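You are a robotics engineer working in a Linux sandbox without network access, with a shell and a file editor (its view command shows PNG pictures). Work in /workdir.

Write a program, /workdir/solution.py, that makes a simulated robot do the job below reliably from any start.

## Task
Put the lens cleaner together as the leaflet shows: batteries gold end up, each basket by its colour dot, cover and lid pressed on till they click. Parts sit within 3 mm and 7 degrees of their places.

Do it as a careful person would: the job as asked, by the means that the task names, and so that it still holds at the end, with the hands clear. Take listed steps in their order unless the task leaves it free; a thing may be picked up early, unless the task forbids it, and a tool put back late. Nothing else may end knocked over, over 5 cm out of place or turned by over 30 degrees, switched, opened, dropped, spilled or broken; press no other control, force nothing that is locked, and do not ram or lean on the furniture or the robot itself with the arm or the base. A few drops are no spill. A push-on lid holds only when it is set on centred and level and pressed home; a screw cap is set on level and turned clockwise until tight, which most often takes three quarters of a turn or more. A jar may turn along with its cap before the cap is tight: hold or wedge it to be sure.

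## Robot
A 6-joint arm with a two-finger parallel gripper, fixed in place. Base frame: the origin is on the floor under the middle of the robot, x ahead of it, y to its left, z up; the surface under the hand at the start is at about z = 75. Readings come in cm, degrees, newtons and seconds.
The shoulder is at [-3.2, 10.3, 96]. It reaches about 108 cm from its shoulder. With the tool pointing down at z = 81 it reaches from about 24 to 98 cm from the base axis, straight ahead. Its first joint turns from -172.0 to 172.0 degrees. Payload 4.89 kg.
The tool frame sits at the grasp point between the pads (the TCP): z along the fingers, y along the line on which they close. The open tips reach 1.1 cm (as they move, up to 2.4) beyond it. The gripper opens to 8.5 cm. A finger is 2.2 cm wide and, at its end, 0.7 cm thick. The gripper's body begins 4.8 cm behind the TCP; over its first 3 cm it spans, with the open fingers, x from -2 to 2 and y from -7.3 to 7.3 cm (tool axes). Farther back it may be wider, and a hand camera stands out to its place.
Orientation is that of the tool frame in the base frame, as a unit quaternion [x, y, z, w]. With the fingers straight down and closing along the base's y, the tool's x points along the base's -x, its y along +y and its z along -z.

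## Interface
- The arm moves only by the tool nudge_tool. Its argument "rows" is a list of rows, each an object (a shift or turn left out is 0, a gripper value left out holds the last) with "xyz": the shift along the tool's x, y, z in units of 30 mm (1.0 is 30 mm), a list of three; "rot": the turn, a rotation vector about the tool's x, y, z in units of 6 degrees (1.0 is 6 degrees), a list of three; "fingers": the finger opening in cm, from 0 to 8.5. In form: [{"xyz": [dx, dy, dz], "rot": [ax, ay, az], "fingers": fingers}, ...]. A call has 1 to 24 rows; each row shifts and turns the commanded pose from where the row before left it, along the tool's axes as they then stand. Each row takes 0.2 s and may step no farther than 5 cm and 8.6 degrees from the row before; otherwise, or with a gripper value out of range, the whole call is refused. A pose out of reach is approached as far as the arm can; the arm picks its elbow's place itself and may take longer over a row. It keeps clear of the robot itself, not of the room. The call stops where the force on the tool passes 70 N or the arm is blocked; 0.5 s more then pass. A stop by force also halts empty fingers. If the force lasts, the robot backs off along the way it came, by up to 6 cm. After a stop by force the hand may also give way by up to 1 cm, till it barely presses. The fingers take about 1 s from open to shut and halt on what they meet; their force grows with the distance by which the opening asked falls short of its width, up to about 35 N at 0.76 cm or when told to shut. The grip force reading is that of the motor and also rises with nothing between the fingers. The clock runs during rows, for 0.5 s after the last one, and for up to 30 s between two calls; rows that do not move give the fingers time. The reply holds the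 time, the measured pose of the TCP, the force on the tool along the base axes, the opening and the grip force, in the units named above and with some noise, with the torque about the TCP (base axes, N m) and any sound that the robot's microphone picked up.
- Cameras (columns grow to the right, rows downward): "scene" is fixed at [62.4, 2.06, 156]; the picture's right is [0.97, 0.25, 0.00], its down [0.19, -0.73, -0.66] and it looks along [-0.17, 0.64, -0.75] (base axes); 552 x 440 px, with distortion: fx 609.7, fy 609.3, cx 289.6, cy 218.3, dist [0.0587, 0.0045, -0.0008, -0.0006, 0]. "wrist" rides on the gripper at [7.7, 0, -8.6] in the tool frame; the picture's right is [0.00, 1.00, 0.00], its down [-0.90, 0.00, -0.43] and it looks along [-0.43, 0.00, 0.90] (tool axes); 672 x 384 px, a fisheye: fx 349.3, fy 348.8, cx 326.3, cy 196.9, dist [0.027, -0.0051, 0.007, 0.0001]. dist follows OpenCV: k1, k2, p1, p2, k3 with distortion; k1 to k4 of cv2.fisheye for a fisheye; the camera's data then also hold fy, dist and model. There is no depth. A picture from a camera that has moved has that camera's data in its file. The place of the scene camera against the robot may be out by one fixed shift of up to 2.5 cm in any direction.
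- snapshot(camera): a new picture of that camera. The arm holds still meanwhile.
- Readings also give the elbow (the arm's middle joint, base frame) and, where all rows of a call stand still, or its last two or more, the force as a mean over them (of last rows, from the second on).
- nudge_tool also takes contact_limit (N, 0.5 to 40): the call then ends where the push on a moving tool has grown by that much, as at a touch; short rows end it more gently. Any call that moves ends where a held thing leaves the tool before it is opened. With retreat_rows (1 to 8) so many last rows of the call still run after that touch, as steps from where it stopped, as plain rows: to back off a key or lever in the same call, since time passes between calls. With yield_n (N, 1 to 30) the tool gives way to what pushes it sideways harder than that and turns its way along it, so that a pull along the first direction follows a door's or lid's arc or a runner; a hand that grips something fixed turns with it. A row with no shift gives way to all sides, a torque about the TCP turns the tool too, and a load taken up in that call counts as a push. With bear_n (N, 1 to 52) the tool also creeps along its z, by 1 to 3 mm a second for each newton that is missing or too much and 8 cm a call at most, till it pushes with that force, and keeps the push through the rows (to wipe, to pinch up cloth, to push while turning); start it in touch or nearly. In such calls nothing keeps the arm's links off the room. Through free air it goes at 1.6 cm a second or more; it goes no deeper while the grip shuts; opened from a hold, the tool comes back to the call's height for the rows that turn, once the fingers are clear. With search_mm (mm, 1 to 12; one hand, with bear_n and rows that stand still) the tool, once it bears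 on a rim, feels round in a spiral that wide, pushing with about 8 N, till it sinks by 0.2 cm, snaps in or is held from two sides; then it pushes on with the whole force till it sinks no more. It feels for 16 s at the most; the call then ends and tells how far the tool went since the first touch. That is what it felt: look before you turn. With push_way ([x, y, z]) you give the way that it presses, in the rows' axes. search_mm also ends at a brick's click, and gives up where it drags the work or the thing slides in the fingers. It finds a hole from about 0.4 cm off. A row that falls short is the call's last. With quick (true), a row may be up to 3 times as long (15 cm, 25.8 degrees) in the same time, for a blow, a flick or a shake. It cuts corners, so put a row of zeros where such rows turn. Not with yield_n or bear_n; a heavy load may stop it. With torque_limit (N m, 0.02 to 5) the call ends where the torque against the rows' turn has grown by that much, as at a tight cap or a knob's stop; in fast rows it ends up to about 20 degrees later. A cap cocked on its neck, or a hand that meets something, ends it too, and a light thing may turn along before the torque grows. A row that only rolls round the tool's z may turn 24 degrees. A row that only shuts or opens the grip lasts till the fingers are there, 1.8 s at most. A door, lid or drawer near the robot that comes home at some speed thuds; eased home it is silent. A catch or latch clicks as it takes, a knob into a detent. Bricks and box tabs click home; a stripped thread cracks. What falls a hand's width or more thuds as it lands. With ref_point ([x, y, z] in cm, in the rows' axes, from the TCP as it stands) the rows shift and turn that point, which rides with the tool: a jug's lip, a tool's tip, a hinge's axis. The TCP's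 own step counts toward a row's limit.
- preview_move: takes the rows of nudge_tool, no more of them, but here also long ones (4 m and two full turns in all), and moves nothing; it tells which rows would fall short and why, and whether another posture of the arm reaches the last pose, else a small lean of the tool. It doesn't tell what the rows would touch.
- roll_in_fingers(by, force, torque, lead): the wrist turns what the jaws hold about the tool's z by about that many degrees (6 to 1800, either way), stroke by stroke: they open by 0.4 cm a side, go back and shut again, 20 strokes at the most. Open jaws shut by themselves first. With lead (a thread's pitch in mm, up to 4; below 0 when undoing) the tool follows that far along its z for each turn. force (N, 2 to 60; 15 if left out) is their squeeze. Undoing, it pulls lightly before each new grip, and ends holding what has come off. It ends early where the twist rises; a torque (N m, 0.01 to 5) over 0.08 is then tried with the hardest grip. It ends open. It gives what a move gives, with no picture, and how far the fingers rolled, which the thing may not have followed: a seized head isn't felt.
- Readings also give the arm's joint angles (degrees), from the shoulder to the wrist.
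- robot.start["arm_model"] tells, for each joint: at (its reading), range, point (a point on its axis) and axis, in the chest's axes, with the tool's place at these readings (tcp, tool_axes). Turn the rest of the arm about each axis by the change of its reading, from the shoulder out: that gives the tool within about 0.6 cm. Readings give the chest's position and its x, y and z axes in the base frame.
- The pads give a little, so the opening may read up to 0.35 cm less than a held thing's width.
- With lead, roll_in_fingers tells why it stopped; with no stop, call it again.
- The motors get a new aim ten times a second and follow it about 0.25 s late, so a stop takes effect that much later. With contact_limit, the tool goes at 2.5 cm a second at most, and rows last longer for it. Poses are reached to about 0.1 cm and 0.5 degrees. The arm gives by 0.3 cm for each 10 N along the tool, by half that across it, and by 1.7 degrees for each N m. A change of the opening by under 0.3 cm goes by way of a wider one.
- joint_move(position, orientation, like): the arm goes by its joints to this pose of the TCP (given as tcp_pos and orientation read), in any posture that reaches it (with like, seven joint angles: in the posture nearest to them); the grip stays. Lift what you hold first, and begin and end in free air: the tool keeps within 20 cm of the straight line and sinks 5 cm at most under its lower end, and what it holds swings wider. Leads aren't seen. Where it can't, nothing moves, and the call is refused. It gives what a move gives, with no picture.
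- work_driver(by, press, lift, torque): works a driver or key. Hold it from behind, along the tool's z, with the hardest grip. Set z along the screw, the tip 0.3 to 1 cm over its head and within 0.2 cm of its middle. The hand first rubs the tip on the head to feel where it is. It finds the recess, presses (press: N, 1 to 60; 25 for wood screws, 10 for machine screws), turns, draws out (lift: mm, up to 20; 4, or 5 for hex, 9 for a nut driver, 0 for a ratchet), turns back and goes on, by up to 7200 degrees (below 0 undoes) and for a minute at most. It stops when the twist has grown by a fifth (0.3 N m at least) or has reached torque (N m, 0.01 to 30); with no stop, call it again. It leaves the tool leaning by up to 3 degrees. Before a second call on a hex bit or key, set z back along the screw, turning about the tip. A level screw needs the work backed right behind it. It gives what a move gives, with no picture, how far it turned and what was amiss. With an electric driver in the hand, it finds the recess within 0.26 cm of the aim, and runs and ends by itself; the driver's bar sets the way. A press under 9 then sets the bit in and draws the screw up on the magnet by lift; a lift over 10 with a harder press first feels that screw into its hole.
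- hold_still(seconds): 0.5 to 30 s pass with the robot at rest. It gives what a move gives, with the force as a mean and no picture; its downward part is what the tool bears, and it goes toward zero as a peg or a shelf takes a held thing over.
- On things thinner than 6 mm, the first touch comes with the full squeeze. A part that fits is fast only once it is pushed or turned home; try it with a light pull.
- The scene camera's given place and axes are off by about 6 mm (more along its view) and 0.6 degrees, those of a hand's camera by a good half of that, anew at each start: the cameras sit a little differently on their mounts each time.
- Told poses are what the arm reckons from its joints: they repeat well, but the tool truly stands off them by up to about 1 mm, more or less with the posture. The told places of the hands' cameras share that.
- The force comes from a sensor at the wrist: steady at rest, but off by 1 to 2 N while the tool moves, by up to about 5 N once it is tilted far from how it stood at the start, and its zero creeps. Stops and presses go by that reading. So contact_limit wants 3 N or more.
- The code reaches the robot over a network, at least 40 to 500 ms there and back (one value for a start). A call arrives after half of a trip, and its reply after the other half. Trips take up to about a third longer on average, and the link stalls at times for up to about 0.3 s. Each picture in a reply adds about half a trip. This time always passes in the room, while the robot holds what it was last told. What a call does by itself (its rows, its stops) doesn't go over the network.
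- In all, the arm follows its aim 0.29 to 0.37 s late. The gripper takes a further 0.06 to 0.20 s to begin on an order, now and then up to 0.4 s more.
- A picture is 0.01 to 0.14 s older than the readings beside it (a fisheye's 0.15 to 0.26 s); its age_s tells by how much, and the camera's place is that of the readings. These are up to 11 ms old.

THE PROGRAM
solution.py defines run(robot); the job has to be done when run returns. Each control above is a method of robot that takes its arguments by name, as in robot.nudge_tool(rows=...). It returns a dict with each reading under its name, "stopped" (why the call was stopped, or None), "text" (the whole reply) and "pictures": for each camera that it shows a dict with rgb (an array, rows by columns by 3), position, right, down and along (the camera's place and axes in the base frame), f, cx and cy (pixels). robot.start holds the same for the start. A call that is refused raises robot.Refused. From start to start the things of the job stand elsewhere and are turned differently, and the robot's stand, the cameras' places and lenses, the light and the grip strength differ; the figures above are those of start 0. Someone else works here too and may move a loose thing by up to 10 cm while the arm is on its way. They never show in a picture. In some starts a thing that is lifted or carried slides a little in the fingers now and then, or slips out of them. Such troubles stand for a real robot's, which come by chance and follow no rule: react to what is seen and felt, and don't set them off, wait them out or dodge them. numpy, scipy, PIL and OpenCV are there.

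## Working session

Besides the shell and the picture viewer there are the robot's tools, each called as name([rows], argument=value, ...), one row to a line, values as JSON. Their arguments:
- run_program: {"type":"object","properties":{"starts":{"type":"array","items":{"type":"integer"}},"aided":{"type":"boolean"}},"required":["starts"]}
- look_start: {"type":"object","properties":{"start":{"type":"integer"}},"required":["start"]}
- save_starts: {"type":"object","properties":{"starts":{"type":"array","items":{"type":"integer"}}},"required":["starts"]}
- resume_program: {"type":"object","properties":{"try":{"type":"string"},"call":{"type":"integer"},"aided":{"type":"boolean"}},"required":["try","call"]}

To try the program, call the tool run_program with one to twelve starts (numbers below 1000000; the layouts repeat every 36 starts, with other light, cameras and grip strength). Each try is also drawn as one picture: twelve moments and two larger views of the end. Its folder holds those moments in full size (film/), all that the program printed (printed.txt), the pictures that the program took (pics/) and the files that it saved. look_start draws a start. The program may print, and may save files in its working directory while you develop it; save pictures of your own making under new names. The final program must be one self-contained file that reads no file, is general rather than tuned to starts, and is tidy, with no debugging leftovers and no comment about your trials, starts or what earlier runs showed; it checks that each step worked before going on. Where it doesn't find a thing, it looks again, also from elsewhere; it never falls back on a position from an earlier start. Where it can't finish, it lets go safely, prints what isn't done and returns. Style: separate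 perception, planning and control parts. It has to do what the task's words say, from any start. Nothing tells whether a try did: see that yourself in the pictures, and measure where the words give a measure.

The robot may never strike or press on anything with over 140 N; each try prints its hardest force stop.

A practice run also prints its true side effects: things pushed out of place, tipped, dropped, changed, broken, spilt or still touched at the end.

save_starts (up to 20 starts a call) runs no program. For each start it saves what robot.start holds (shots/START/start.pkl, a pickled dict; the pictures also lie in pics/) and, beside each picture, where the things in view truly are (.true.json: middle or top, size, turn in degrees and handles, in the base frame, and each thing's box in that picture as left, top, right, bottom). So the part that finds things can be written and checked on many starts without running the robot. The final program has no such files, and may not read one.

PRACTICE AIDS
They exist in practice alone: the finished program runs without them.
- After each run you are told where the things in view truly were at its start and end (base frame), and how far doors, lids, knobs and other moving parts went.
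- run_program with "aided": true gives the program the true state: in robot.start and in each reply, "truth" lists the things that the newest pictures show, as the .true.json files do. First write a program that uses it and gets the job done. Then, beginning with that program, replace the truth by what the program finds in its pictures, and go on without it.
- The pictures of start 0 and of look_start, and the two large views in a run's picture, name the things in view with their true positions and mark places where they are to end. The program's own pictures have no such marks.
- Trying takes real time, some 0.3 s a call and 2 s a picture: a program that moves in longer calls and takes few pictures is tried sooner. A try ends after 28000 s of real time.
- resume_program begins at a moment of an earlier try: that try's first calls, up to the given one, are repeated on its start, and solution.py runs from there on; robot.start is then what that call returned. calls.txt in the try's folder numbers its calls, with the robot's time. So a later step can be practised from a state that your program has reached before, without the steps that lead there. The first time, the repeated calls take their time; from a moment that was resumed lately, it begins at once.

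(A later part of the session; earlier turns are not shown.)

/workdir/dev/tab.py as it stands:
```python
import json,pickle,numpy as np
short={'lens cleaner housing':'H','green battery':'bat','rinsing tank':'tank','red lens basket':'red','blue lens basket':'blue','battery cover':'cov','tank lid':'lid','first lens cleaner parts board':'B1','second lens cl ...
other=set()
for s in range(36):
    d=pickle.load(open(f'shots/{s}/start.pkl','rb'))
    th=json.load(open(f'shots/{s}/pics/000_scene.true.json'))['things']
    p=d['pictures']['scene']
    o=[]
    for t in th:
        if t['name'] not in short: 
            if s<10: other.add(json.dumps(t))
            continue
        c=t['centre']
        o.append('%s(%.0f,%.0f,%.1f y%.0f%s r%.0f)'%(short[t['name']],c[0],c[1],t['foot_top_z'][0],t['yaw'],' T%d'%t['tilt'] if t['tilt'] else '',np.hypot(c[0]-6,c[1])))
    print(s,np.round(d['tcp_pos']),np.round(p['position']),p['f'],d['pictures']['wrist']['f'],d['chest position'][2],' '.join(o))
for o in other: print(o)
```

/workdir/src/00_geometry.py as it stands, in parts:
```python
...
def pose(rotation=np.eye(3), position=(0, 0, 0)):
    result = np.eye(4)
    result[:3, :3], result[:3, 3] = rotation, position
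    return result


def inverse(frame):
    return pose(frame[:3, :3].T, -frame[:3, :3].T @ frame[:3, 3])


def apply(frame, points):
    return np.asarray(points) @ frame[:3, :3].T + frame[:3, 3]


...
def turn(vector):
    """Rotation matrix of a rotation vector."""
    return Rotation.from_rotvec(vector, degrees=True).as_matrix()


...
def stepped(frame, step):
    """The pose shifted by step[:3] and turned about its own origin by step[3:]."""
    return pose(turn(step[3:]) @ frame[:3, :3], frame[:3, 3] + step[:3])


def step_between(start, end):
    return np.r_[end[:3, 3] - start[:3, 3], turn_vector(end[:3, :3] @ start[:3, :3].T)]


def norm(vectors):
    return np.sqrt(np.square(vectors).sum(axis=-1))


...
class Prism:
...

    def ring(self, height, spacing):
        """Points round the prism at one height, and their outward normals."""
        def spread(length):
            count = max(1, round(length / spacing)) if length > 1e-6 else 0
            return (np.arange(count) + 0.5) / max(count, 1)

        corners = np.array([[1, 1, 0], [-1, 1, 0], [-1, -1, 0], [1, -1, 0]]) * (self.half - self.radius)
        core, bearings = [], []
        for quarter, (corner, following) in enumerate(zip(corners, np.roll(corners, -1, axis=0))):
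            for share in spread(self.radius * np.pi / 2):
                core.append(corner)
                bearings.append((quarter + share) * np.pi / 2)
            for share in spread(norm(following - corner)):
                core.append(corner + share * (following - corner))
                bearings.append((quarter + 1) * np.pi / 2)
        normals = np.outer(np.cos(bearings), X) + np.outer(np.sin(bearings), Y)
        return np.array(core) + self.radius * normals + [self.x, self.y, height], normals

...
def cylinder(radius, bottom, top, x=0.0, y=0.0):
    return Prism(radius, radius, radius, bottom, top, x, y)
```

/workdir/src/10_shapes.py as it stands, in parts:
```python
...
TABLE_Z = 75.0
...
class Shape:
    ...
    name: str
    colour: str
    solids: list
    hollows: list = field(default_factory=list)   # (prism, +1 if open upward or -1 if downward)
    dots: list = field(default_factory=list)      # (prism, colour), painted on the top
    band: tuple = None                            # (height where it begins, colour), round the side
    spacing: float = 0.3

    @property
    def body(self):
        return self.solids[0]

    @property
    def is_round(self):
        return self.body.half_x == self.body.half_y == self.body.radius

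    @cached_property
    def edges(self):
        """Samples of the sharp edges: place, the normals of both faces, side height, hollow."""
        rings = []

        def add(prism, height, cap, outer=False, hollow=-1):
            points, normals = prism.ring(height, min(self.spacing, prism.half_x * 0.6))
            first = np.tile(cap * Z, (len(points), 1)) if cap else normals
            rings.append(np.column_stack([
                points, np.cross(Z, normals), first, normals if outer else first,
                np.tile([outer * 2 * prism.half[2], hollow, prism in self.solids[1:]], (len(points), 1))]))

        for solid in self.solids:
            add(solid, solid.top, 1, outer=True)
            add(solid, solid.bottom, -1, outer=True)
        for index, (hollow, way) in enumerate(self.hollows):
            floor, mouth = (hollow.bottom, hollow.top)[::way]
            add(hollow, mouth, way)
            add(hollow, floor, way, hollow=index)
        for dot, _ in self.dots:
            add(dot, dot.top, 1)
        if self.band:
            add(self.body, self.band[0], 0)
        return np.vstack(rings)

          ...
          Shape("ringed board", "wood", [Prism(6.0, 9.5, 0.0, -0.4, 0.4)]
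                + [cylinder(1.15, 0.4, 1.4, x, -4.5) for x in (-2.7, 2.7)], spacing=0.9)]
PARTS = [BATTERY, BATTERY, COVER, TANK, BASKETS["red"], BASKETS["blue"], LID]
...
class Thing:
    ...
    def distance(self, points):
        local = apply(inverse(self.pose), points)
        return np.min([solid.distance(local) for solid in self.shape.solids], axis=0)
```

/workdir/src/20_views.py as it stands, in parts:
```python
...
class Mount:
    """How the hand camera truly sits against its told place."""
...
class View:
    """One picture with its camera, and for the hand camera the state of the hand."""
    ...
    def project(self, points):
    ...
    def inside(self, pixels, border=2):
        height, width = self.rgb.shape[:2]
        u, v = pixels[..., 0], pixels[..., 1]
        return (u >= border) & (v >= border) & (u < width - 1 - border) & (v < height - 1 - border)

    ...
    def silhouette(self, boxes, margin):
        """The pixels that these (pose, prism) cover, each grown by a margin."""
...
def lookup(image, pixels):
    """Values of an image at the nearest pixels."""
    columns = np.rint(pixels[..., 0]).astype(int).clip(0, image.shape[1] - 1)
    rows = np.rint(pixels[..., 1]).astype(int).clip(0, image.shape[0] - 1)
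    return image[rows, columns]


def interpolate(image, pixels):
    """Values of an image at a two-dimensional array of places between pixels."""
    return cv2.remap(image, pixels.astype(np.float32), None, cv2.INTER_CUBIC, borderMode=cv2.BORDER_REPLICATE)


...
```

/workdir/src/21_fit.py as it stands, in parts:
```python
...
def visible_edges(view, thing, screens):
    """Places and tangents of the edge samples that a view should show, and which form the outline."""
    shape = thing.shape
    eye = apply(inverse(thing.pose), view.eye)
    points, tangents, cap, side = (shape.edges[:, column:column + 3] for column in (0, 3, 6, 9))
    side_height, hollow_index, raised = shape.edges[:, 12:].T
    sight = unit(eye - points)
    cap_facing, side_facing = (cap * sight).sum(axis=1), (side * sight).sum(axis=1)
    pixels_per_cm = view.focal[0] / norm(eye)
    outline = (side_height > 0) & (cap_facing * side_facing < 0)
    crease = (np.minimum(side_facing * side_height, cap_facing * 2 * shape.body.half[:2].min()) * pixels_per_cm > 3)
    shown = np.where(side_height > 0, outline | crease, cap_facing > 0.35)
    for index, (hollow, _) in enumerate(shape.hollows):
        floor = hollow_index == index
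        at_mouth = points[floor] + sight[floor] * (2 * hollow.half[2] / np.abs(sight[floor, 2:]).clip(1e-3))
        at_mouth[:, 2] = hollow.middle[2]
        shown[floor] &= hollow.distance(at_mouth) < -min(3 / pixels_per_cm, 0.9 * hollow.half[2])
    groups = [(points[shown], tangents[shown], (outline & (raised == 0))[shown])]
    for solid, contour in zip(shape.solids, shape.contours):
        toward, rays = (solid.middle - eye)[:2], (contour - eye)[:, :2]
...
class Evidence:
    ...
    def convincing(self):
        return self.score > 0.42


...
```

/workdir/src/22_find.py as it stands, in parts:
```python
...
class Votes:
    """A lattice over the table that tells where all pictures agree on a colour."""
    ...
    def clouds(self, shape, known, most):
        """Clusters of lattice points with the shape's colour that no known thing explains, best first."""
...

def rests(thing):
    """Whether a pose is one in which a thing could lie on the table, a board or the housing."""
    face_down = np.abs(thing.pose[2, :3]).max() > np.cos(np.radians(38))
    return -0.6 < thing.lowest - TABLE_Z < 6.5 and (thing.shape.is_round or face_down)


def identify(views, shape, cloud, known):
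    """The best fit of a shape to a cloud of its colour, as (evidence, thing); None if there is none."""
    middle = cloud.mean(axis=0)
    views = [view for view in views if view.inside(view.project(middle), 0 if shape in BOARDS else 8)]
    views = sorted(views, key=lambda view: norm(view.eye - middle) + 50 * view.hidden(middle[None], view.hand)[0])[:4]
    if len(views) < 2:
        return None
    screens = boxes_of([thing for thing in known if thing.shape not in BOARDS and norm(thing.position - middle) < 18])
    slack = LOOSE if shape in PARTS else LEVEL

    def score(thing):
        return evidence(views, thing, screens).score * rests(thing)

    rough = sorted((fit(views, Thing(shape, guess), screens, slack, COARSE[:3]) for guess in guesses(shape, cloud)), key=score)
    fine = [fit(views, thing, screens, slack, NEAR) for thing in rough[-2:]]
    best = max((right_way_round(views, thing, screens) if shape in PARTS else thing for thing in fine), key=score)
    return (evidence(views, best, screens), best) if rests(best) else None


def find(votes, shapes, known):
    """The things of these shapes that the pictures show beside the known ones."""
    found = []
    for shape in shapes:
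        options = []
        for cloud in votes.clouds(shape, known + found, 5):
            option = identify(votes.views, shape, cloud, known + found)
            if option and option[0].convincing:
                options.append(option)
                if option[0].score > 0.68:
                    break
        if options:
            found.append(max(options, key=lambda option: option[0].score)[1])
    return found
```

```bash
cd /workdir; python dev/tab.py | head -36 | cut -d' ' -f1,13- | sed 's/,75\.[0-9]//g' | cut -c1-330; python - <<'E'
import json
t=json.load(open('shots/0/pics/000_scene.true.json'))
print(json.dumps(t)[:3500])
E
```

```text
0 609.7 349.3 95.99 H(50,49 y32 r66) bat(56,67 y-50 r83) bat(71,58 y-150 r87) tank(34,66 y81 r72) red(40,64 y-11 r72) blue(46,66 y-42 r77) cov(76,47 y115 T14 r84) lid(50,75 y-73 T12 r87) B1(43,68 y-42 r78) B2(65,45 y-43 r74)
1 435.4 349.3 96.01 H(75,57 y-16 r89) bat(93,54 y-86 r102) bat(74,31 y20 r75) tank(56,56 y95 r75) red(51,65 y84 r79) blue(60,67 y-132 r86) cov(83,46 y-11 r90) lid(69,68 y-74 r93)
2 349.3 96.0 H(49,52 y-124 r67) bat(67,35 y-120 r70) bat(74,55 y144 r87) tank(38,58 y-94 T11 r66) red(34,69 y123 r74) blue(40,70 y91 r78) cov(56,61 y-98 r79) lid(49,70 y126 r82) B2(59,42 y-53 r68) B1(43,68 y-45 r78)
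3 96.01 H(64,68 y34 r89) bat(76,56 y-65 r90) bat(67,35 y33 r70) tank(56,49 y144 r70) red(39,69 y171 r76) blue(50,66 y-48 r79) cov(79,52 y176 r90) lid(54,75 y-179 r89)
4 349.3 96.0 H(65,54 y-72 r80) bat(58,32 y-11 r61) bat(57,43 y10 r67) tank(49,39 y-139 r59) red(38,64 y-82 r71) blue(51,48,74.8 y-132 T90 r66) cov(74,44 y15 r81) lid(55,63 y-130 r80) B2(72,38 y-52 r76)
5 349.3 96.01 H(64,53 y137 r78) bat(82,34 y91 r84) bat(76,62 y-86 r93) tank(45,61 y129 r73) red(47,68 y28 r79) blue(58,62 y-49 r81) cov(73,57 y18 r88) lid(64,70 y151 r91)
6 96.01 H(59,-11 y-64 r54) bat(59,-42,74.7 y46 T90 r67) bat(65,-44 y14 r74) tank(45,-16 y14 r42) red(77,-2 y-90 r71) blue(70,-2 y-40 r65) cov(69,-21 y-62 r66) lid(85,-11 y151 r80) B2(52,-30 y-135 r55)
7 609.7 349.3 96.0 H(63,66 y-171 r87) bat(78,51 y-16 r88) bat(56,57 y-163 r76) tank(49,77 y-125 r88) red(38,65 y-128 r73) blue(46,84,74.8 y-20 T23 r94) cov(72,58 y65 r87) lid(58,76 y-128 T11 r92) B1(50,76 y-45 r87) B2(72,49 y-31 r82)
8 490.5 349.3 96.01 H(66,47 y-64 r76) bat(51,63 y121 r77) bat(70,57 y-54 r86) tank(53,40 y-87 r62) red(46,65 y148 r77) blue(49,54 y74 r69) cov(76,33 y-59 r77) lid(60,65 y-44 r84) B2(75,32 y-36 r76)
9 96.0 H(53,42 y-16 r63) bat(73,57 y-178 r88) bat(49,52 y166 r68) tank(62,54 y-43 r78) red(42,47 y-99 r59) blue(49,60 y127 r74) cov(83,47 y-122 r90) lid(58,62 y76 r81)
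10 95.99 H(45,54 y-158 r67) bat(62,52 y-122 r77) bat(50,43,74.7 y137 T90 r61) tank(48,73 y97 r84) red(32,76 y-53 r81) blue(36,63 y-115 r70) cov(60,56 y132 r77) lid(42,80 y-28 r88)
11 95.99 H(58,60 y-45 r80) bat(64,68 y92 r89) bat(58,48 y-143 r71) tank(49,56 y-44 r71) red(35,74 y-37 r80) blue(47,64 y166 r76) cov(81,56 y-165 r94) lid(56,77 y-45 T14 r92) B2(67,48 y-49 r78)
12 96.0 H(58,53 y-46 r75) bat(79,37 y175 r81) bat(67,33 y118 r69) tank(54,44 y129 r66) red(46,66 y-122 r77) blue(53,61 y29 r77) cov(66,59 y60 r84) lid(57,68 y147 T10 r85) B1(46,64 y-46 r76) B2(68,43 y-45 r76)
13 555.5 349.3 96.0 H(72,53 y-45 r85) bat(76,32 y88 r77) bat(66,42 y128 r73) tank(56,54 y-166 T12 r74) red(54,72 y49 r87) blue(63,64 y40 r86) cov(84,54 y-146 T14 r94) lid(68,68 y59 r92)
14 595.1 349.3 96.01 H(66,54 y25 r81) bat(70,46 y-83 r79) bat(52,52 y-23 r69) tank(79,60 y-141 r94) red(48,69 y148 r80) blue(59,57,74.5 y46 T90 r78) cov(83,46 y-61 r89) lid(58,76 y138 r92)
15 349.3 96.0 H(44,54 y-147 r66) bat(55,68 y47 r84) bat(55,52,74.7 y-141 T90 r72) tank(36,66 y-161 r72) red(41,83 y77 r90) blue(48,70 y-47 r82) cov(63,48 y-171 r75) lid(51,75 y-69 r87) B1(42,73 y-37 r81) B2(63,47 y-51 r74)
16 96.0 H(35,47 y-43 r55) bat(60,30 y107 r62) bat(76,38 y-134 r80) tank(48,42 y-159 r59) red(36,61 y-73 r69) blue(42,54 y11 r64) cov(57,57 y41 r77) lid(48,69 y-75 r81) B1(44,62 y-49 r73) B2(61,38 y-34 r67)
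17 554.9 349.3 95.99 H(61,50 y-68 r74) bat(83,44 y50 r89) bat(92,54 y-141 r102) tank(48,55 y175 r69) red(60,68 y-16 r87) blue(57,62 y-160 r80) cov(72,59 y165 r88) lid(68,69 y-58 T9 r93)
18 96.0 H(62,64 y85 r85) bat(49,60 y167 r73) bat(61,49 y-93 r74) tank(52,53 y95 r70) red(41,73 y42 r81) blue(49,71 y-18 r83) cov(75,56 y85 r89) lid(53,84 y84 r96)
19 96.01 H(40,51 y-120 r62) bat(42,39 y-36 r53) bat(69,43 y-16 r76) tank(26,72 y23 T10 r74) red(34,69 y-139 r74) blue(39,66 y-50 r74) cov(57,50 y-65 r71) lid(44,71 y-126 r80) B2(57,44 y-44 r68)
20 349.3 96.0 H(65,46 y25 r75) bat(72,64 y37 r92) bat(92,29 y152 r91) tank(48,66 y-10 T8 r79) red(51,53 y31 r69) blue(65,60 y-41 r84) cov(92,52 y104 T11 r100) lid(63,69 y-78 r89)
21 491.4 349.3 96.0 H(58,49 y35 r72) bat(84,37 y115 r86) bat(63,26 y7 r63) tank(66,59 y26 r85) red(45,72,74.5 y-131 T90 r81) blue(43,55 y42 r67) cov(74,45 y-98 r82) lid(59,65 y-175 r84) B2(70,38 y-39 r74)
22 96.01 H(49,59 y2 r73) bat(69,38 y149 r73) bat(55,38 y-27 r62) tank(39,72 y-125 r79) red(30,72 y-19 r76) blue(48,72 y-27 r83) cov(66,54 y76 r81) lid(46,78 y-45 r88)
23 96.0 H(60,54 y-47 r76) bat(74,56 y109 r88) bat(66,38 y124 r71) tank(51,45 y119 r64) red(38,57,74.7 y81 T27 r66) blue(48,54,74.5 y-135 T90 r68) cov(74,42 y34 r80) lid(47,70 y65 r81) B2(69,38 y-45 r73)
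24 487.5 349.3 96.0 H(52,58 y-134 r74) bat(46,45 y112 r61) bat(65,56 y74 r82) tank(42,60 y-149 r70) red(30,76 y35 r80) blue(45,68 y132 r78) cov(58,71 y145 r88) lid(46,77 y-49 r86)
25 96.0 H(67,54 y-128 r82) bat(64,62 y65 r85) bat(56,39 y-131 r64) tank(49,41 y156 r59) red(40,59 y76 r68) blue(60,58,74.5 y50 T90 r79) cov(82,42 y-66 T16 r87) lid(56,67 y81 r84)
26 495.3 349.3 96.01 H(54,50 y-65 r70) bat(79,30 y-83 r79) bat(68,31 y-108 r70) tank(33,64 y128 r69) red(40,68 y146 r76) blue(56,66 y78 r83) cov(66,65 y143 r89) lid(54,76 y-118 r90) B2(74,47 y-46 r83)
27 515.8 349.3 96.01 H(88,23 y68 r85) bat(89,45 y41 r95) bat(74,54 y111 r87) tank(61,45 y-70 r71) red(44,64,74.5 y-127 T90 r74) blue(52,56 y-70 r72) cov(79,46 y-154 r86) lid(64,66 y130 r88)
28 349.3 96.02 H(65,54 y-108 r80) bat(87,41 y150 r91) bat(77,56 y-50 r91) tank(57,61 y130 r80) red(51,77,74.5 y46 T90 r89) blue(57,72 y0 r88) cov(74,46 y11 r82) lid(66,75 y159 T11 r96) B2(74,42 y-45 r80)
29 349.3 96.02 H(47,36 y153 r55) bat(68,48 y165 r79) bat(66,53 y-60 r80) tank(37,59 y-67 r67) red(37,49,74.8 y-43 T90 r58) blue(52,57 y56 r73) cov(75,44 y118 T15 r82) lid(48,66 y-67 r78) B2(68,36 y-45 r72)
30 349.3 96.0 H(58,54 y39 r75) bat(67,42 y-179 r74) bat(48,59 y108 r72) tank(46,78 y26 T15 r88) red(54,75 y48 r89) blue(44,63 y89 r74) cov(71,64 y-106 r92) lid(59,78 y-45 r94) B2(78,50 y-28 r88)
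31 349.3 96.01 H(50,58 y-130 r73) bat(55,53 y117 r73) bat(73,58 y159 r89) tank(32,53 y-42 r59) red(37,70 y177 r76) blue(40,57 y39 T90 r67) cov(56,45 y-83 r67) lid(42,73 y-47 r81)
32 96.0 H(58,55 y42 r76) bat(64,34 y151 r67) bat(56,34 y-151 r61) tank(48,46 y-63 r62) red(28,52 y-107 r57) blue(38,57 y-152 r65) cov(65,51 y65 T12 r78) lid(49,61 y91 r74) B2(67,41 y-39 r74)
33 559.7 349.3 95.99 H(50,49 y-152 r66) bat(58,58 y18 r77) bat(66,35 y-158 r70) tank(32,60 y-151 r66) red(43,69 y-34 r78) blue(36,55 y120 r63) cov(71,57 y146 T20 r87) lid(55,69 y38 r85)
34 349.3 96.0 H(63,44 y-66 r72) bat(54,49 y150 r68) bat(65,31 y-88 r67) tank(54,35 y162 r60) red(54,58 y110 r75) blue(49,40 y-153 r59) cov(78,37 y39 r81) lid(60,64 y164 r84)
35 349.3 95.99 H(54,48 y-40 r68) bat(35,48 y6 r56) bat(73,48 y38 r83) tank(50,38 y82 r58) red(35,53,74.8 y-14 T23 r61) blue(42,55 y110 r65) cov(62,52 y123 r76) lid(44,68 y138 r78) B1(43,61 y-45 r71) B2(65,35 y-37 r68)
{"time_s": 0.0, "things": [{"name": "lens cleaner housing", "centre": [49.9, 49.3, 77.0], "size": [12.2, 7.0, 4.0], "yaw": 32.0, "tilt": 0, "foot_top_z": [75.0, 79.0], "box": [243, 280, 334, 346]}, {"name": "green battery", "centre": [55.6, 66.6, 77.5], "size": [1.4, 1.4, 5.0], "yaw": -50.0, "tilt": 0, "foot_top_z": [75.0, 80.0], "box": [342, 217, 353, 242]}, {"name": "green battery", "centre": [70.9, 58.5, 77.5], "size": [1.4, 1.4, 5.0], "yaw": -150.0, "tilt": 0, "foot_top_z": [75.0, 80.0], "box": [431, 275, 446, 301]}, {"name": "rinsing tank", "centre": [33.5, 66.0, 77.0], "size": [6.4, 3.6, 2.4], "yaw": 81.0, "tilt": 0, "foot_top_z": [75.8, 78.2], "box": [201, 189, 237, 229]}, {"name": "red lens basket", "centre": [39.9, 64.0, 77.2], "size": [2.5, 2.5, 2.8], "yaw": -11.0, "tilt": 0, "foot_top_z": [75.8, 78.6], "box": [244, 212, 260, 234]},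 {"name": "blue lens basket", "centre": [45.5, 66.2, 77.2], "size": [2.5, 2.5, 2.8], "yaw": -42.0, "tilt": 0, "foot_top_z": [75.8, 78.6], "box": [280, 209, 295, 232]}, {"name": "battery cover", "centre": [75.5, 47.3, 77.2], "size": [2.8, 4.7, 3.2], "yaw": 115.0, "tilt": 14, "foot_top_z": [75.0, 79.3], "box": [441, 347, 486, 378]}, {"name": "tank lid", "centre": [50.1, 75.4, 76.5], "size": [6.9, 4.1, 1.7], "yaw": -73.0, "tilt": 12, "foot_top_z": [75.0, 78.1], "box": [313, 173, 341, 207]}, {"name": "first lens cleaner parts board", "centre": [42.9, 68.5, 75.4], "size": [14.0, 19.0, 0.8], "yaw": -42.0, "tilt": 0, "foot_top_z": [75.0, 75.8], "box": [221, 169, 346, 268]}, {"name": "second lens cleaner parts board", "centre": [64.9, 44.7, 75.9], "size": [12.0, 19.0, 1.8], "yaw": -43.0, "tilt": 0, "foot_top_z": [75.0, 76.8], "box": [303, 304, 450, 440]}]}
```

View /workdir/start0/pics/000_scene.png

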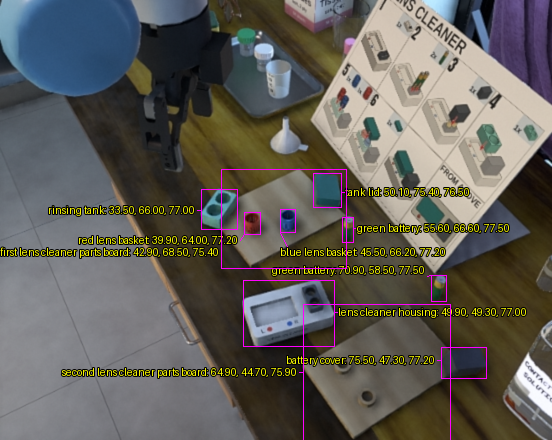

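View /workdir/dev/s29.png

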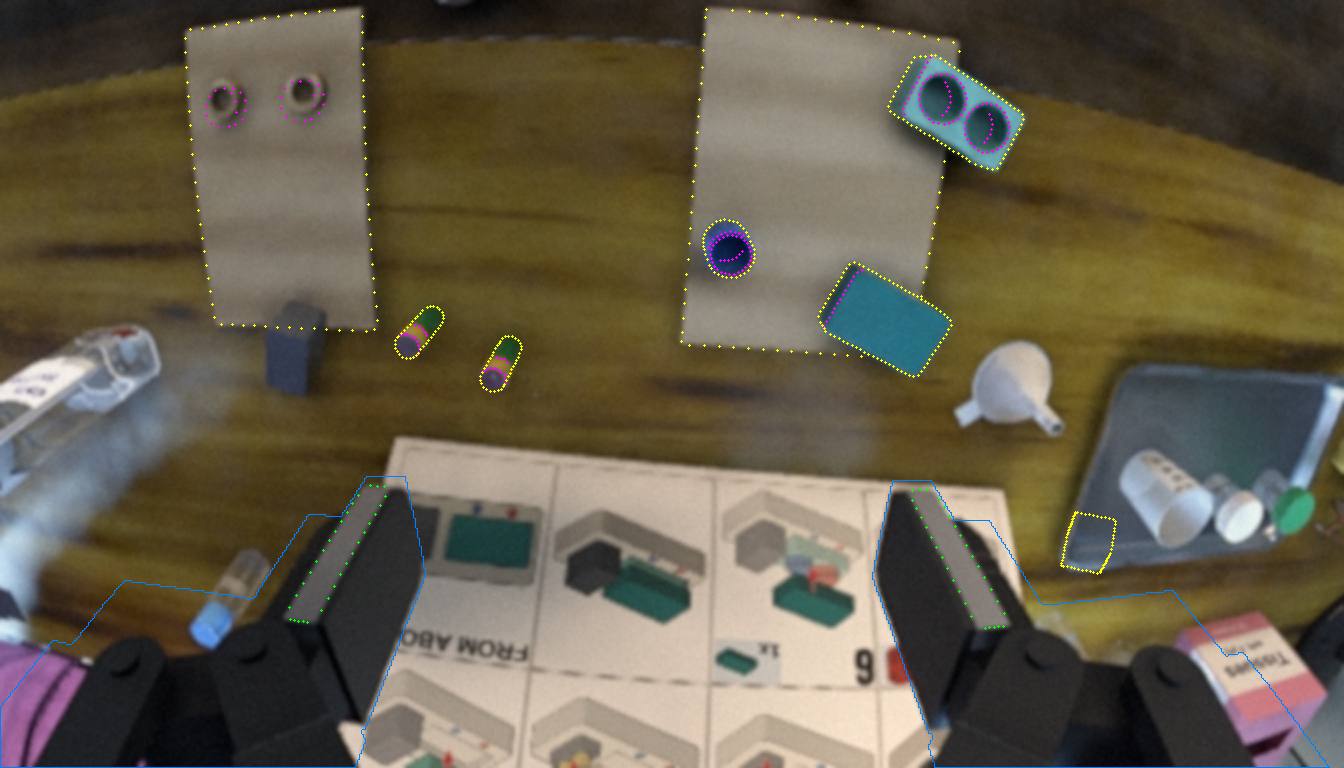

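```bash
cd /workdir; cat >> dev/lib.py <<'E'
NOM=pose(Rotation.from_euler('ZXY',[90.05,-25.5,.07],degrees=True).as_matrix(),[7.66,-.045,-8.59])
SH={s.name:s for s in PARTS+BOARDS+[HOUSING]}
def survey_data(s):
    L=pickle.load(open(f'/workdir/runs/006_start{s}/log.pkl','rb'));m=Mount()
    T=sum([l['truth'] for l in L],[])
    V=[View(l['pictures']['wrist'],m,pose(Rotation.from_quat(l['last']['orientation']).as_matrix(),l['last']['tcp_pos']),l['last']['gripper_width']) for l in L]
    rel=np.array([step_between(NOM,inverse(v.tool)@v.told) for v in V])
    for v in V: v.tool=v.told@inverse(stepped(NOM,rel.mean(0)))
    m.correction,F,c=pickle.load(open(f'/workdir/dev/f{s}.pkl','rb'))
    return V,[Thing(SH[n],p) for n,p in F],c,T
E
cat > dev/t7.py <<'E'
from lib import *
V,F,c,T=survey_data(29)
vo=Votes(V,c,50)
K=[t for t in F if t.shape is not COVER]
print([u for u in T if u['name']=='battery cover'][0])
for cl in vo.clouds(COVER,K,14):
    o=identify(V,COVER,cl,K)
    print(cl.mean(0).round(),len(cl),o and (round(o[0].edges,2),round(o[0].colour,2),o[0].samples))
# ring measurement: rectify board at ring top height
ims=[]
for s in (4,6,7,23,29,35):
    V,F,c,T=survey_data(s)
    u=[u for u in T if u['name'].startswith('second')][0]
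    P=pose(turn(Z*u['yaw']),[*u['centre'][:2],75.4])
    g=np.stack(np.meshgrid(np.arange(-7,7,.05),np.arange(-10,10,.05),[1.4]),-1)[:,:,0]
    v=min(V,key=lambda v:norm(v.project(P[:3,3])-[336,120]))
    ims.append((interpolate(v.rgb,v.project(apply(P,g)))[...,::-1].clip(0,1)*255).astype(np.uint8))
cv2.imwrite('dev/a.png',np.hstack(ims))
E
python dev/t7.py
```

```text
{'name': 'battery cover', 'centre': [75.1, 43.5, 77.2], 'size': [2.8, 4.7, 3.2], 'yaw': 118.0, 'tilt': 15, 'foot_top_z': [75.0, 79.4]}
[22. 96. 77.] 567 (np.float64(0.44), np.float64(0.71), 204)
[24. 91. 79.] 327 (np.float64(0.48), np.float64(0.98), 178)
[43. 90. 79.] 739 (np.float64(0.45), np.float64(0.88), 381)
[42. 95. 77.] 447 (np.float64(0.45), np.float64(0.98), 230)
[61.  9. 78.] 429 (np.float64(0.46), np.float64(0.85), 123)
[76. 44. 78.] 141 (np.float64(0.8), np.float64(0.83), 329)
[57.  7. 79.] 71 None
[38. 99. 78.] 199 (np.float64(0.53), np.float64(0.87), 215)
[41. 85. 79.] 146 (np.float64(0.37), np.float64(0.98), 259)
[27. 88. 79.] 64 None
[ 21. 102.  76.] 60 (np.float64(0.53), np.float64(0.45), 111)
[44. 38. 80.] 136 (np.float64(0.41), np.float64(0.94), 204)
[51. 34. 79.] 126 (np.float64(0.52), np.float64(0.98), 116)
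[46. 93. 77.] 19 (np.float64(0.4), np.float64(0.56), 263)
```

View /workdir/dev/a.png

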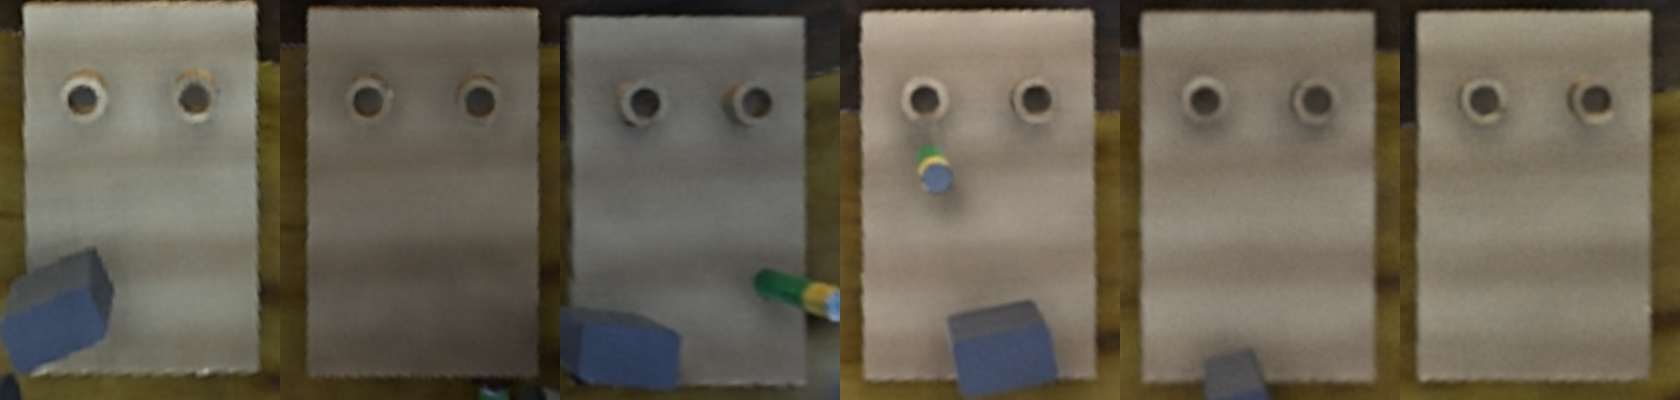

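```bash
cd /workdir; python - <<'E'
import re
p='src/10_shapes.py';s=open(p).read()
s=s.replace('''        """Samples of the sharp edges: place, the normals of both faces, side height, hollow."""
        rings = []

        def add(prism, height, cap, outer=False, hollow=-1):''','''        """Samples of the sharp edges: place, tangent, both faces' normals, side height, hollow, raised, wall."""
        rings = []

        def add(prism, height, cap, outer=False, hollow=-1, wall=np.inf):''')
s=s.replace("hollow, prism in self.solids[1:]], (len","hollow, prism in self.solids[1:], wall], (len")
s=s.replace("            add(hollow, mouth, way)\n","            add(hollow, mouth, way, wall=(self.body.half - np.abs(hollow.middle) - hollow.half)[:2].min())\n")
s=s.replace('''                + [cylinder(1.15, 0.4, 1.4, x, -4.5) for x in (-2.7, 2.7)], spacing=0.9)]''','''                + [cylinder(1.17, 0.4, 1.4, x, -5.0) for x in (-2.78, 2.78)],
                hollows=[(cylinder(0.77, 0.4, 1.4, x, -5.0), 1) for x in (-2.78, 2.78)], spacing=0.9)]''')
open(p,'w').write(s)
p='src/21_fit.py';s=open(p).read()
s=s.replace("side_height, hollow_index, raised = ","side_height, hollow_index, raised, wall = ")
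s=s.replace("outline | crease, cap_facing > 0.35)","outline | crease, (cap_facing > 0.35) & (wall * pixels_per_cm > 3.3))")
s=s.replace("self.score > 0.42","self.score > 0.56")
open(p,'w').write(s)
p='src/22_find.py';s=open(p).read()
s=s.replace("known + found, 5)","known + found, 12)").replace("score > 0.68","score > 0.8")
open(p,'w').write(s)
E
python dev/t6.py
```

```text
== 1 [63. 67.] cal [-0.09 -0.15 -0.47 -0.6  -0.24  0.21] t 0.4 3.8 10
   whi 0.89/0.97 [0.14 z-0.13 t0 y-0] min 0.85/1.00 [0.06 z-0.19 t0 y-0] tea 0.92/0.98 [0.13 z-0.11 t1 y0] red 0.78/0.99 [0.09 z-0.09 t4 y0] blu 0.64/0.54 [53.68 z2.43 t8 y0] gre 0.89/1.00 [0.17 z-0.15 t1 y0] gre 0.84/0.99 [0.07 z0.05 t1 y0] sla 0.87/0.96 [0.14 z-0.17 t0 y1] woo 0.86/0.95 [0.11 z-0.23 t0 y-1] woo 0.72/0.79 [0.24 z-0.29 t0 y-0]
== 10 [41. 75.] cal [ 0.33 -0.15 -0.39 -0.18  0.04 -0.4 ] t 0.5 3.3 10
   whi 0.87/0.98 [0.06 z-0.07 t0 y0] min 0.83/1.00 [0.05 z-0.06 t0 y-0] tea 0.88/0.97 [0.03 z-0.03 t1 y-0] red 0.79/0.99 [0.04 z0.09 t2 y0] blu 0.74/0.96 [0.08 z-0.02 t3 y0] gre 0.84/1.00 [0.08 z-0.07 t-1 y0] gre 0.84/0.98 [0.04 z-0.07 t0 y0] sla 0.83/0.93 [0.04 z-0.15 t0 y0] woo 0.79/0.97 [0.07 z-0.14 t1 y-0] woo 0.73/0.88 [0.03 z-0.11 t0 y0]
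== 13 [64. 60.] cal [ 0.21 -0.39 -0.41 -0.25 -0.21  0.2 ] t 0.4 5.3 10
   whi 0.87/0.98 [0.24 z-0.07 t0 y-0] min 0.90/0.89 [0.22 z-0.11 t1 y-1] tea 0.92/0.95 [0.26 z-0.04 t1 y-1] red 0.76/0.97 [0.27 z0.10 t2 y0] blu 0.79/0.95 [0.33 z-0.08 t3 y0] gre 0.90/1.00 [0.21 z-0.02 t1 y0] gre 0.89/1.00 [0.16 z-0.06 t1 y0] sla 0.87/0.73 [0.30 z-0.08 t-0 y0] woo 0.85/0.93 [0.30 z-0.21 t0 y0] woo 0.75/0.86 [0.33 z-0.11 t0 y-0]
== 14 [58. 58.] cal [-0.03  0.27  0.01  0.04 -0.15  0.15] t 0.4 3.6 10
   whi 0.91/0.97 [0.05 z-0.08 t0 y1] min 0.82/0.98 [0.06 z-0.08 t0 y0] tea 0.95/0.97 [0.10 z0.00 t1 y0] red 0.82/0.98 [0.07 z0.08 t3 y0] blu 0.81/0.97 [0.07 z-0.07 t-1 y0] gre 0.87/1.00 [0.08 z-0.07 t0 y0] gre 0.83/1.00 [0.09 z-0.02 t0 y0] sla 0.90/0.77 [0.11 z-0.15 t0 y-0] woo 0.85/0.88 [0.07 z-0.13 t1 y0] woo 0.78/0.82 [0.05 z-0.13 t0 y0]
== 20 [63. 65.] cal [-0.25  0.12 -0.52 -0.04  0.07  0.59] t 0.4 5.0 10
   whi 0.90/0.95 [0.13 z-0.07 t0 y-0] min 0.86/1.00 [0.19 z-0.06 t0 y-0] tea 0.92/0.99 [0.13 z0.05 t1 y-0] red 0.79/1.00 [0.15 z0.11 t1 y0] blu 0.77/0.96 [0.11 z0.13 t2 y0] gre 0.87/1.00 [0.25 z-0.04 t1 y0] gre 0.85/1.00 [0.17 z0.05 t1 y0] sla 0.82/0.78 [0.13 z-0.01 t1 y0] woo 0.86/0.97 [0.21 z-0.09 t0 y-0] woo 0.76/0.83 [0.24 z-0.11 t0 y-0]
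== 23 [51. 56.] cal [-0.11  0.11  0.21  0.15  0.17  0.11] t 0.4 4.2 10
   whi 0.85/0.98 [0.06 z-0.06 t0 y0] min 0.85/1.00 [0.06 z-0.06 t0 y0] tea 0.89/0.96 [0.03 z0.01 t0 y-0] red 0.79/1.00 [0.12 z0.09 t3 y0] blu 0.78/0.95 [0.03 z0.00 t3 y0] gre 0.89/1.00 [0.05 z0.04 t1 y0] gre 0.86/0.98 [0.06 z-0.06 t1 y0] sla 0.89/0.95 [0.10 z-0.13 t0 y-1] woo 0.79/0.96 [0.07 z-0.11 t1 y0] woo 0.76/0.87 [0.07 z-0.13 t1 y-0]
== 29 [49. 57.] cal [ 0.19  0.27 -0.07 -0.25 -0.22 -0.42] t 0.4 5.7 10
   whi 0.86/0.98 [0.06 z-0.08 t0 y-0] min 0.84/1.00 [0.08 z0.02 t0 y0] tea 0.92/0.93 [0.04 z0.05 t0 y-1] red 0.83/1.00 [0.09 z0.04 t1 y0] blu 0.67/0.65 [40.65 z3.64 t95 y0] gre 0.83/1.00 [0.09 z0.03 t1 y0] gre 0.81/0.99 [0.07 z0.06 t1 y0] sla 0.81/0.82 [0.05 z-0.06 t0 y0] woo 0.64/0.91 [0.14 z-0.10 t0 y-0] woo 0.63/0.89 [0.13 z-0.06 t1 y-0]
== 33 [43. 60.] cal [-0.12  0.05  0.52  0.08 -0.08  0.03] t 0.4 4.6 10
   whi 0.87/0.98 [0.01 z-0.07 t0 y-0] min 0.88/1.00 [0.12 z-0.07 t0 y0] tea 0.90/0.94 [0.06 z-0.01 t1 y0] red 0.78/0.96 [0.06 z0.01 t4 y0] blu 0.81/0.99 [0.09 z0.12 t3 y0] gre 0.84/0.98 [0.11 z-0.02 t1 y0] gre 0.86/0.98 [0.12 z-0.03 t0 y0] sla 0.78/0.70 [0.10 z-0.08 t0 y0] woo 0.82/0.88 [0.12 z-0.11 t1 y-0] woo 0.75/0.85 [0.12 z-0.08 t0 y0]
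== 35 [42. 52.] cal [-0.1   0.06 -1.07 -0.13 -0.41 -0.19] t 0.4 3.6 10
   whi 0.87/0.97 [0.04 z-0.05 t1 y0] min 0.86/1.00 [0.07 z-0.07 t0 y0] tea 0.92/0.96 [0.07 z0.01 t1 y-0] red 0.74/1.00 [0.08 z0.08 t3 y0] blu 0.71/0.94 [0.12 z0.02 t5 y0] gre 0.87/0.99 [0.07 z0.02 t2 y0] gre 0.81/1.00 [0.03 z-0.00 t0 y0] sla 0.86/0.78 [0.01 z-0.12 t1 y1] woo 0.84/0.89 [0.02 z-0.16 t1 y0] woo 0.68/0.83 [0.06 z-0.10 t1 y-0]
== 4 [56. 48.] cal [-0.02  0.01 -0.49  0.3  -0.26  0.27] t 0.4 2.8 10
   whi 0.90/0.98 [0.07 z0.01 t1 y-0] min 0.89/0.99 [0.01 z0.03 t0 y-0] tea 0.93/0.98 [0.04 z0.10 t1 y-0] red 0.85/0.97 [0.07 z0.25 t1 y0] blu 0.77/0.99 [0.02 z0.07 t2 y0] gre 0.90/1.00 [0.07 z0.04 t1 y0] gre 0.85/1.00 [0.03 z0.05 t1 y0] sla 0.88/0.98 [0.05 z-0.03 t1 y-0] woo 0.82/0.94 [0.12 z-0.06 t1 y0] woo 0.79/0.93 [0.07 z-0.06 t0 y-0]
== 6 [ 66. -30.] cal [ 0.07  0.2  -0.51 -0.27 -0.08 -0.1 ] t 0.4 3.2 10
   whi 0.91/0.97 [0.17 z-0.07 t0 y-0] min 0.90/0.99 [0.13 z-0.13 t0 y0] tea 0.92/0.96 [0.23 z0.04 t1 y0] red 0.86/1.00 [0.18 z0.06 t2 y0] blu 0.85/0.92 [0.20 z0.02 t4 y0] gre 0.84/1.00 [0.14 z0.08 t1 y0] gre 0.75/0.97 [0.19 z0.04 t3 y0] sla 0.87/0.86 [0.18 z-0.04 t1 y-0] woo 0.81/0.84 [0.28 z-0.10 t1 y-0] woo 0.70/0.96 [0.25 z-0.16 t0 y0]
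== 7 [51. 70.] cal [-0.    0.04  0.63 -0.48  0.23 -0.26] t 0.3 2.8 9
   whi 0.85/0.96 [0.13 z-0.02 t0 y-0] min 0.84/1.00 [0.14 z0.04 t1 y-0] tea 0.89/1.00 [0.16 z-0.01 t0 y0] red 0.81/1.00 [0.14 z0.11 t1 y0] blu 0.82/0.99 [0.11 z0.17 t2 y0] gre 0.89/1.00 [0.15 z0.02 t1 y0] gre 0.86/1.00 [0.15 z0.01 t1 y0] sla 0.85/1.00 [0.21 z-0.09 t0 y-0] woo 0.73/0.79 [0.22 z-0.08 t0 y-0]
```

```bash
cd /workdir; python - <<'E'
import pickle,numpy as np
for s in (0,6,27):
    d=pickle.load(open(f'shots/{s}/start.pkl','rb'))
    if s==0: print(d['arm_model']); print([k for k in d])
    print(d['tcp_pos'],d['orientation'],d['joint angles'],d['chest position'])
E
```

```text
{'at': [41.97, 10.28, 0.0, 84.72, 95.06, 90.01, 41.98], 'range': [[-170.0, 170.0], [-95.0, 112.0], [0.0, 0.0], [2.0, 164.0], [-66.0, 273.0], [-170.0, 170.0], [-175.0, 175.0]], 'point': [[6.0, 0.0, 0.0], [-3.23, 10.26, 0.0], [-3.23, 10.26, 0.0], [11.17, 5.59, 41.82], [40.21, 31.71, 38.4], [31.71, 41.15, 38.4], [39.16, 47.84, 28.41]], 'axis': [[0.0, 0.0, 1.0], [-0.6687, 0.7435, 0.0], [0.0, 0.0, 0.0], [-0.6687, 0.7435, 0.0], [0.6687, -0.7435, 0.0], [-0.7435, -0.6687, -0.0012], [0.001, 0.0006, -1.0]], 'slides': [False, False, False, False, False, False, False], 'tcp': [39.17, 47.85, 14.21], 'tool_axes': [[-1.0, 0.0002, -0.001], [0.0002, 1.0, 0.0006], [0.001, 0.0006, -1.0]]}
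['stopped', 'text', 'time_s', 'tcp_pos', 'orientation', 'force', 'ft_torque', 'gripper_width', 'gripper_force', 'joint angles', 'elbow', 'chest position', 'chest axes', 'pictures', 'arm_model']
[39.17, 47.85, 110.2] [0.0, 1.0, 0.0, 0.001] [42.0, 10.3, 0.0, 84.7, 95.1, 90.0, 42.0] [-0.0, -0.01, 95.99]
[37.12, -35.67, 100.23] [0.0, 1.0, 0.0, 0.0] [-65.4, -1.7, 0.0, 112.6, 111.0, 90.0, -65.4] [0.0, -0.01, 96.01]
[34.0, 32.13, 106.59] [0.0, 1.0, 0.0, -0.001] [30.5, -11.0, 0.0, 111.1, 100.0, 89.9, 30.6] [-0.01, 0.01, 96.01]
```

```bash
cd /workdir; cat > dev/t7.py <<'E'
from lib import *
L=pickle.load(open('runs/004_start0/log.pkl','rb'))
print([l['tag'] for l in L])
ims=[]
def crop(v,p,h=45,sc=4):
    u=v.project(np.array(p,float)).round().astype(int)
    im=cv2.copyMakeBorder((v.rgb[...,::-1]**.7*255).astype(np.uint8),h,h,h,h,0)[u[1]:u[1]+2*h,u[0]:u[0]+2*h]
    return cv2.resize(im,None,fx=sc,fy=sc,interpolation=cv2.INTER_CUBIC)
V=[View(l['pictures']['wrist']) for l in L if 'wrist' in l['pictures']]
for p in ([39.9,64,77.2],[45.5,66.2,77.2]):
    W=sorted([v for v in V if v.inside(v.project(np.array(p)),30)],key=lambda v:norm(v.eye-p))[:4]
    ims.append(np.hstack([crop(v,p) for v in W]))
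cv2.imwrite('dev/a.png',np.vstack(ims))
E
python dev/t7.py
```

```text
['over', 'leaf', 'leaf', 'leaf', 'H', 'H', 'H', 'H', 'H', 'H', 'tank', 'tank', 'baskets', 'baskets', 'lid', 'cov', 'w6', 'w4', 'w2', 'w0', 'scene']
```

View /workdir/dev/a.png

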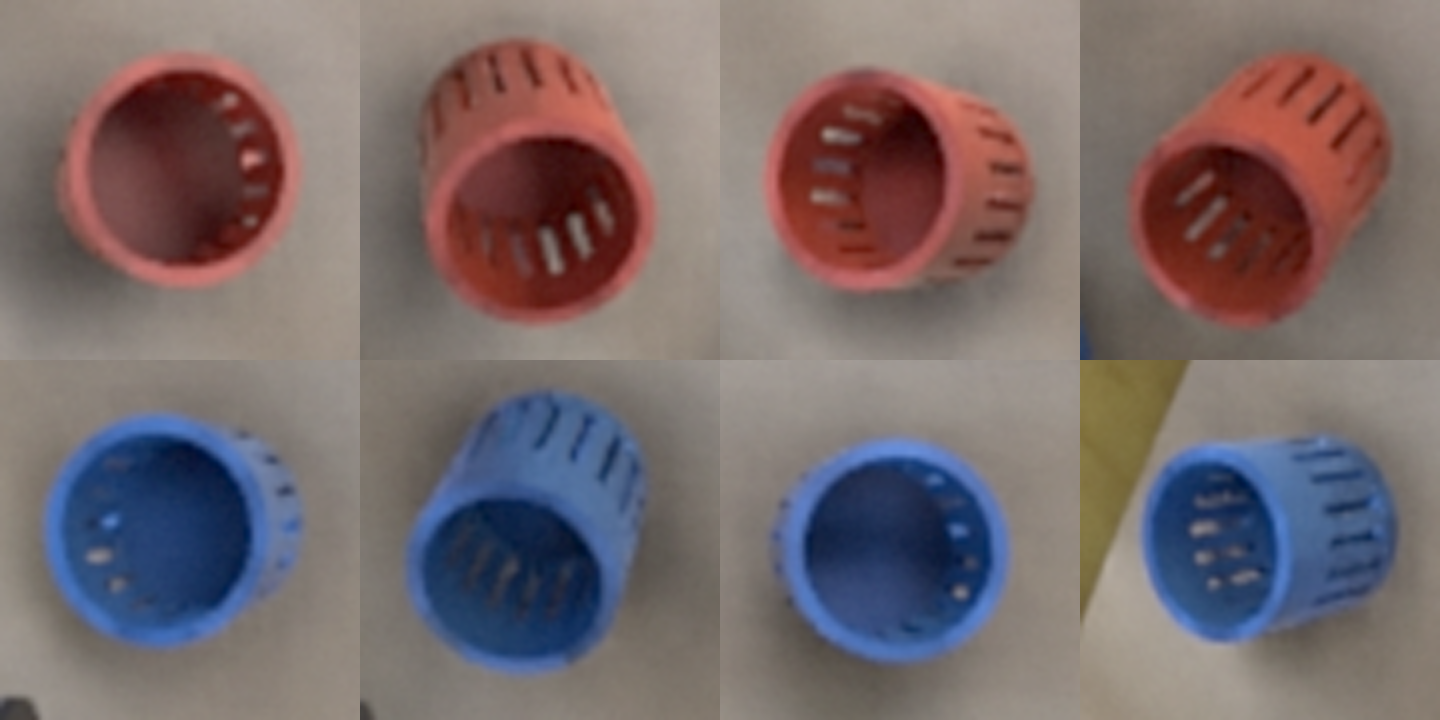

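```bash
cd /workdir; python - <<'E'
p='src/10_shapes.py';s=open(p).read()
s=s.replace('''            add(hollow, mouth, way, wall=(self.body.half - np.abs(hollow.middle) - hollow.half)[:2].min())
            add(hollow, floor, way, hollow=index)
''','''            if hollow.is_round:   # too deep and dark for its floor to show
                add(hollow, mouth, way)
            else:
                add(hollow, mouth, way, wall=(self.body.half - np.abs(hollow.middle) - hollow.half)[:2].min())
                add(hollow, floor, way, hollow=index)
''')
s=s.replace('''        return self.body.half_x == self.body.half_y == self.body.radius
''','''        return self.body.is_round
''')
open(p,'w').write(s)
p='src/00_geometry.py';s=open(p).read()
s=s.replace('''    def ring(self''','''    @property
    def is_round(self):
        return self.half_x == self.half_y == self.radius

    def ring(self''')
open(p,'w').write(s)
p='src/22_find.py';s=open(p).read()
s=s.replace('''def rests(thing):
    """Whether a pose is one in which a thing could lie on the table, a board or the housing."""
    face_down = np.abs(thing.pose[2, :3]).max() > np.cos(np.radians(38))
    return -0.6 < thing.lowest - TABLE_Z < 6.5 and (thing.shape.is_round or face_down)
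''','''def rests(thing, known):
    """Whether a pose is one in which a thing could lie on the table, a board or a known thing."""
    height, hull = thing.lowest - TABLE_Z, apply(thing.pose, thing.shape.hull)
    return -0.6 < height and (height < 1.4 or any(other.distance(hull).min() < 0.5 for other in known))
''').replace("rests(thing)","rests(thing, known)").replace("rests(best)","rests(best, known)")
open(p,'w').write(s)
E
python dev/t6.py | grep -v == | cut -d']' -f4,5,9,10
```

```text
 red 0.75/1.00 [0.06 z-0.09 t1 y0] blu 0.75/0.99 [0.06 z-0.06 t1 y0] woo 0.86/0.99 [0.11 z-0.22 t0 y-1] woo 0.72/0.79 [0.24 z-0.29 t0 y-0
 red 0.77/1.00 [0.02 z0.04 t1 y0] blu 0.75/0.96 [0.07 z0.02 t1 y0] woo 0.79/0.97 [0.07 z-0.14 t1 y-0] woo 0.72/0.88 [0.04 z-0.10 t0 y0
 red 0.76/0.98 [0.28 z-0.01 t1 y0] blu 0.77/0.95 [0.30 z-0.04 t1 y0] woo 0.85/0.92 [0.30 z-0.21 t0 y0] woo 0.75/0.86 [0.33 z-0.11 t0 y-0
 red 0.80/0.99 [0.08 z0.09 t1 y0] blu 0.79/0.97 [0.07 z-0.06 t-1 y0] woo 0.86/0.88 [0.07 z-0.13 t1 y0] woo 0.78/0.82 [0.05 z-0.13 t0 y0
 red 0.81/1.00 [0.14 z-0.01 t0 y0] blu 0.77/1.00 [0.09 z0.10 t1 y0] woo 0.85/0.97 [0.21 z-0.09 t0 y-0] woo 0.75/0.84 [0.24 z-0.11 t0 y-0
 red 0.80/1.00 [0.06 z0.05 t-1 y0] blu 0.76/0.97 [0.05 z0.01 t1 y0] woo 0.79/0.96 [0.07 z-0.11 t1 y0] woo 0.76/0.87 [0.07 z-0.12 t1 y-0
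 red 0.79/1.00 [0.09 z0.03 t0 y0] blu 0.72/0.89 [0.03 z0.06 t2 y0] woo 0.65/0.93 [0.14 z-0.10 t0 y-0] woo 0.64/0.89 [0.13 z-0.06 t1 y-0
 red 0.75/0.99 [0.10 z-0.02 t2 y0] blu 0.76/1.00 [0.08 z0.05 t1 y0] woo 0.80/0.89 [0.12 z-0.11 t1 y-0] woo 0.75/0.84 [0.12 z-0.08 t0 y0
 red 0.74/1.00 [0.04 z0.04 t1 y0] blu 0.74/0.94 [0.06 z-0.00 t1 y0] woo 0.85/0.91 [0.02 z-0.16 t1 y0] woo 0.69/0.83 [0.06 z-0.10 t1 y-0
 red 0.82/0.98 [0.10 z0.23 t1 y0] blu 0.75/0.99 [0.03 z0.08 t1 y0] woo 0.83/0.94 [0.11 z-0.05 t1 y0] woo 0.79/0.93 [0.07 z-0.07 t0 y-0
 red 0.82/1.00 [0.16 z0.06 t2 y0] blu 0.83/0.92 [0.18 z0.02 t2 y0] woo 0.79/0.84 [0.28 z-0.10 t1 y-0] woo 0.68/0.96 [0.25 z-0.16 t0 y0
 red 0.80/1.00 [0.15 z0.04 t1 y0] blu 0.78/0.98 [0.10 z0.17 t1 y0] woo 0.73/0.79 [0.22 z-0.08 t0 y-0]
```

```bash
cd /workdir; cat > dev/t7.py <<'E'
from lib import *
ims=[]
for s in (1,20,29,6,14,35):
    V,F,c,T=survey_data(s)
    a=np.arange(-50,50,.22)
    g=np.stack(np.meshgrid(c[0]+a,c[1]-a,[75.]),-1)[:,:,0]
    st=[]
    for v in V:
        px=v.project(g);ok=v.inside(px)&~lookup(v.silhouette(v.hand,.3),px)
        st.append(np.where(ok[...,None],lookup(v.rgb,px),np.nan))
    ims.append((np.nan_to_num(np.nanmedian(st,0))[...,::-1]**.7*255).astype(np.uint8))
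cv2.imwrite('dev/a.png',np.vstack([np.hstack(ims[:3]),np.hstack(ims[3:])]))
V,F,c,T=survey_data(20)
I=[cv2.resize((v.rgb[...,::-1]**.7*255).astype(np.uint8),None,fx=.75,fy=.75) for v in V]
cv2.imwrite('dev/b.png',np.vstack([np.hstack(I[:3]),np.hstack(I[3:][::-1])]))
E
python -W ignore dev/t7.py
```

```text
(no output)
```

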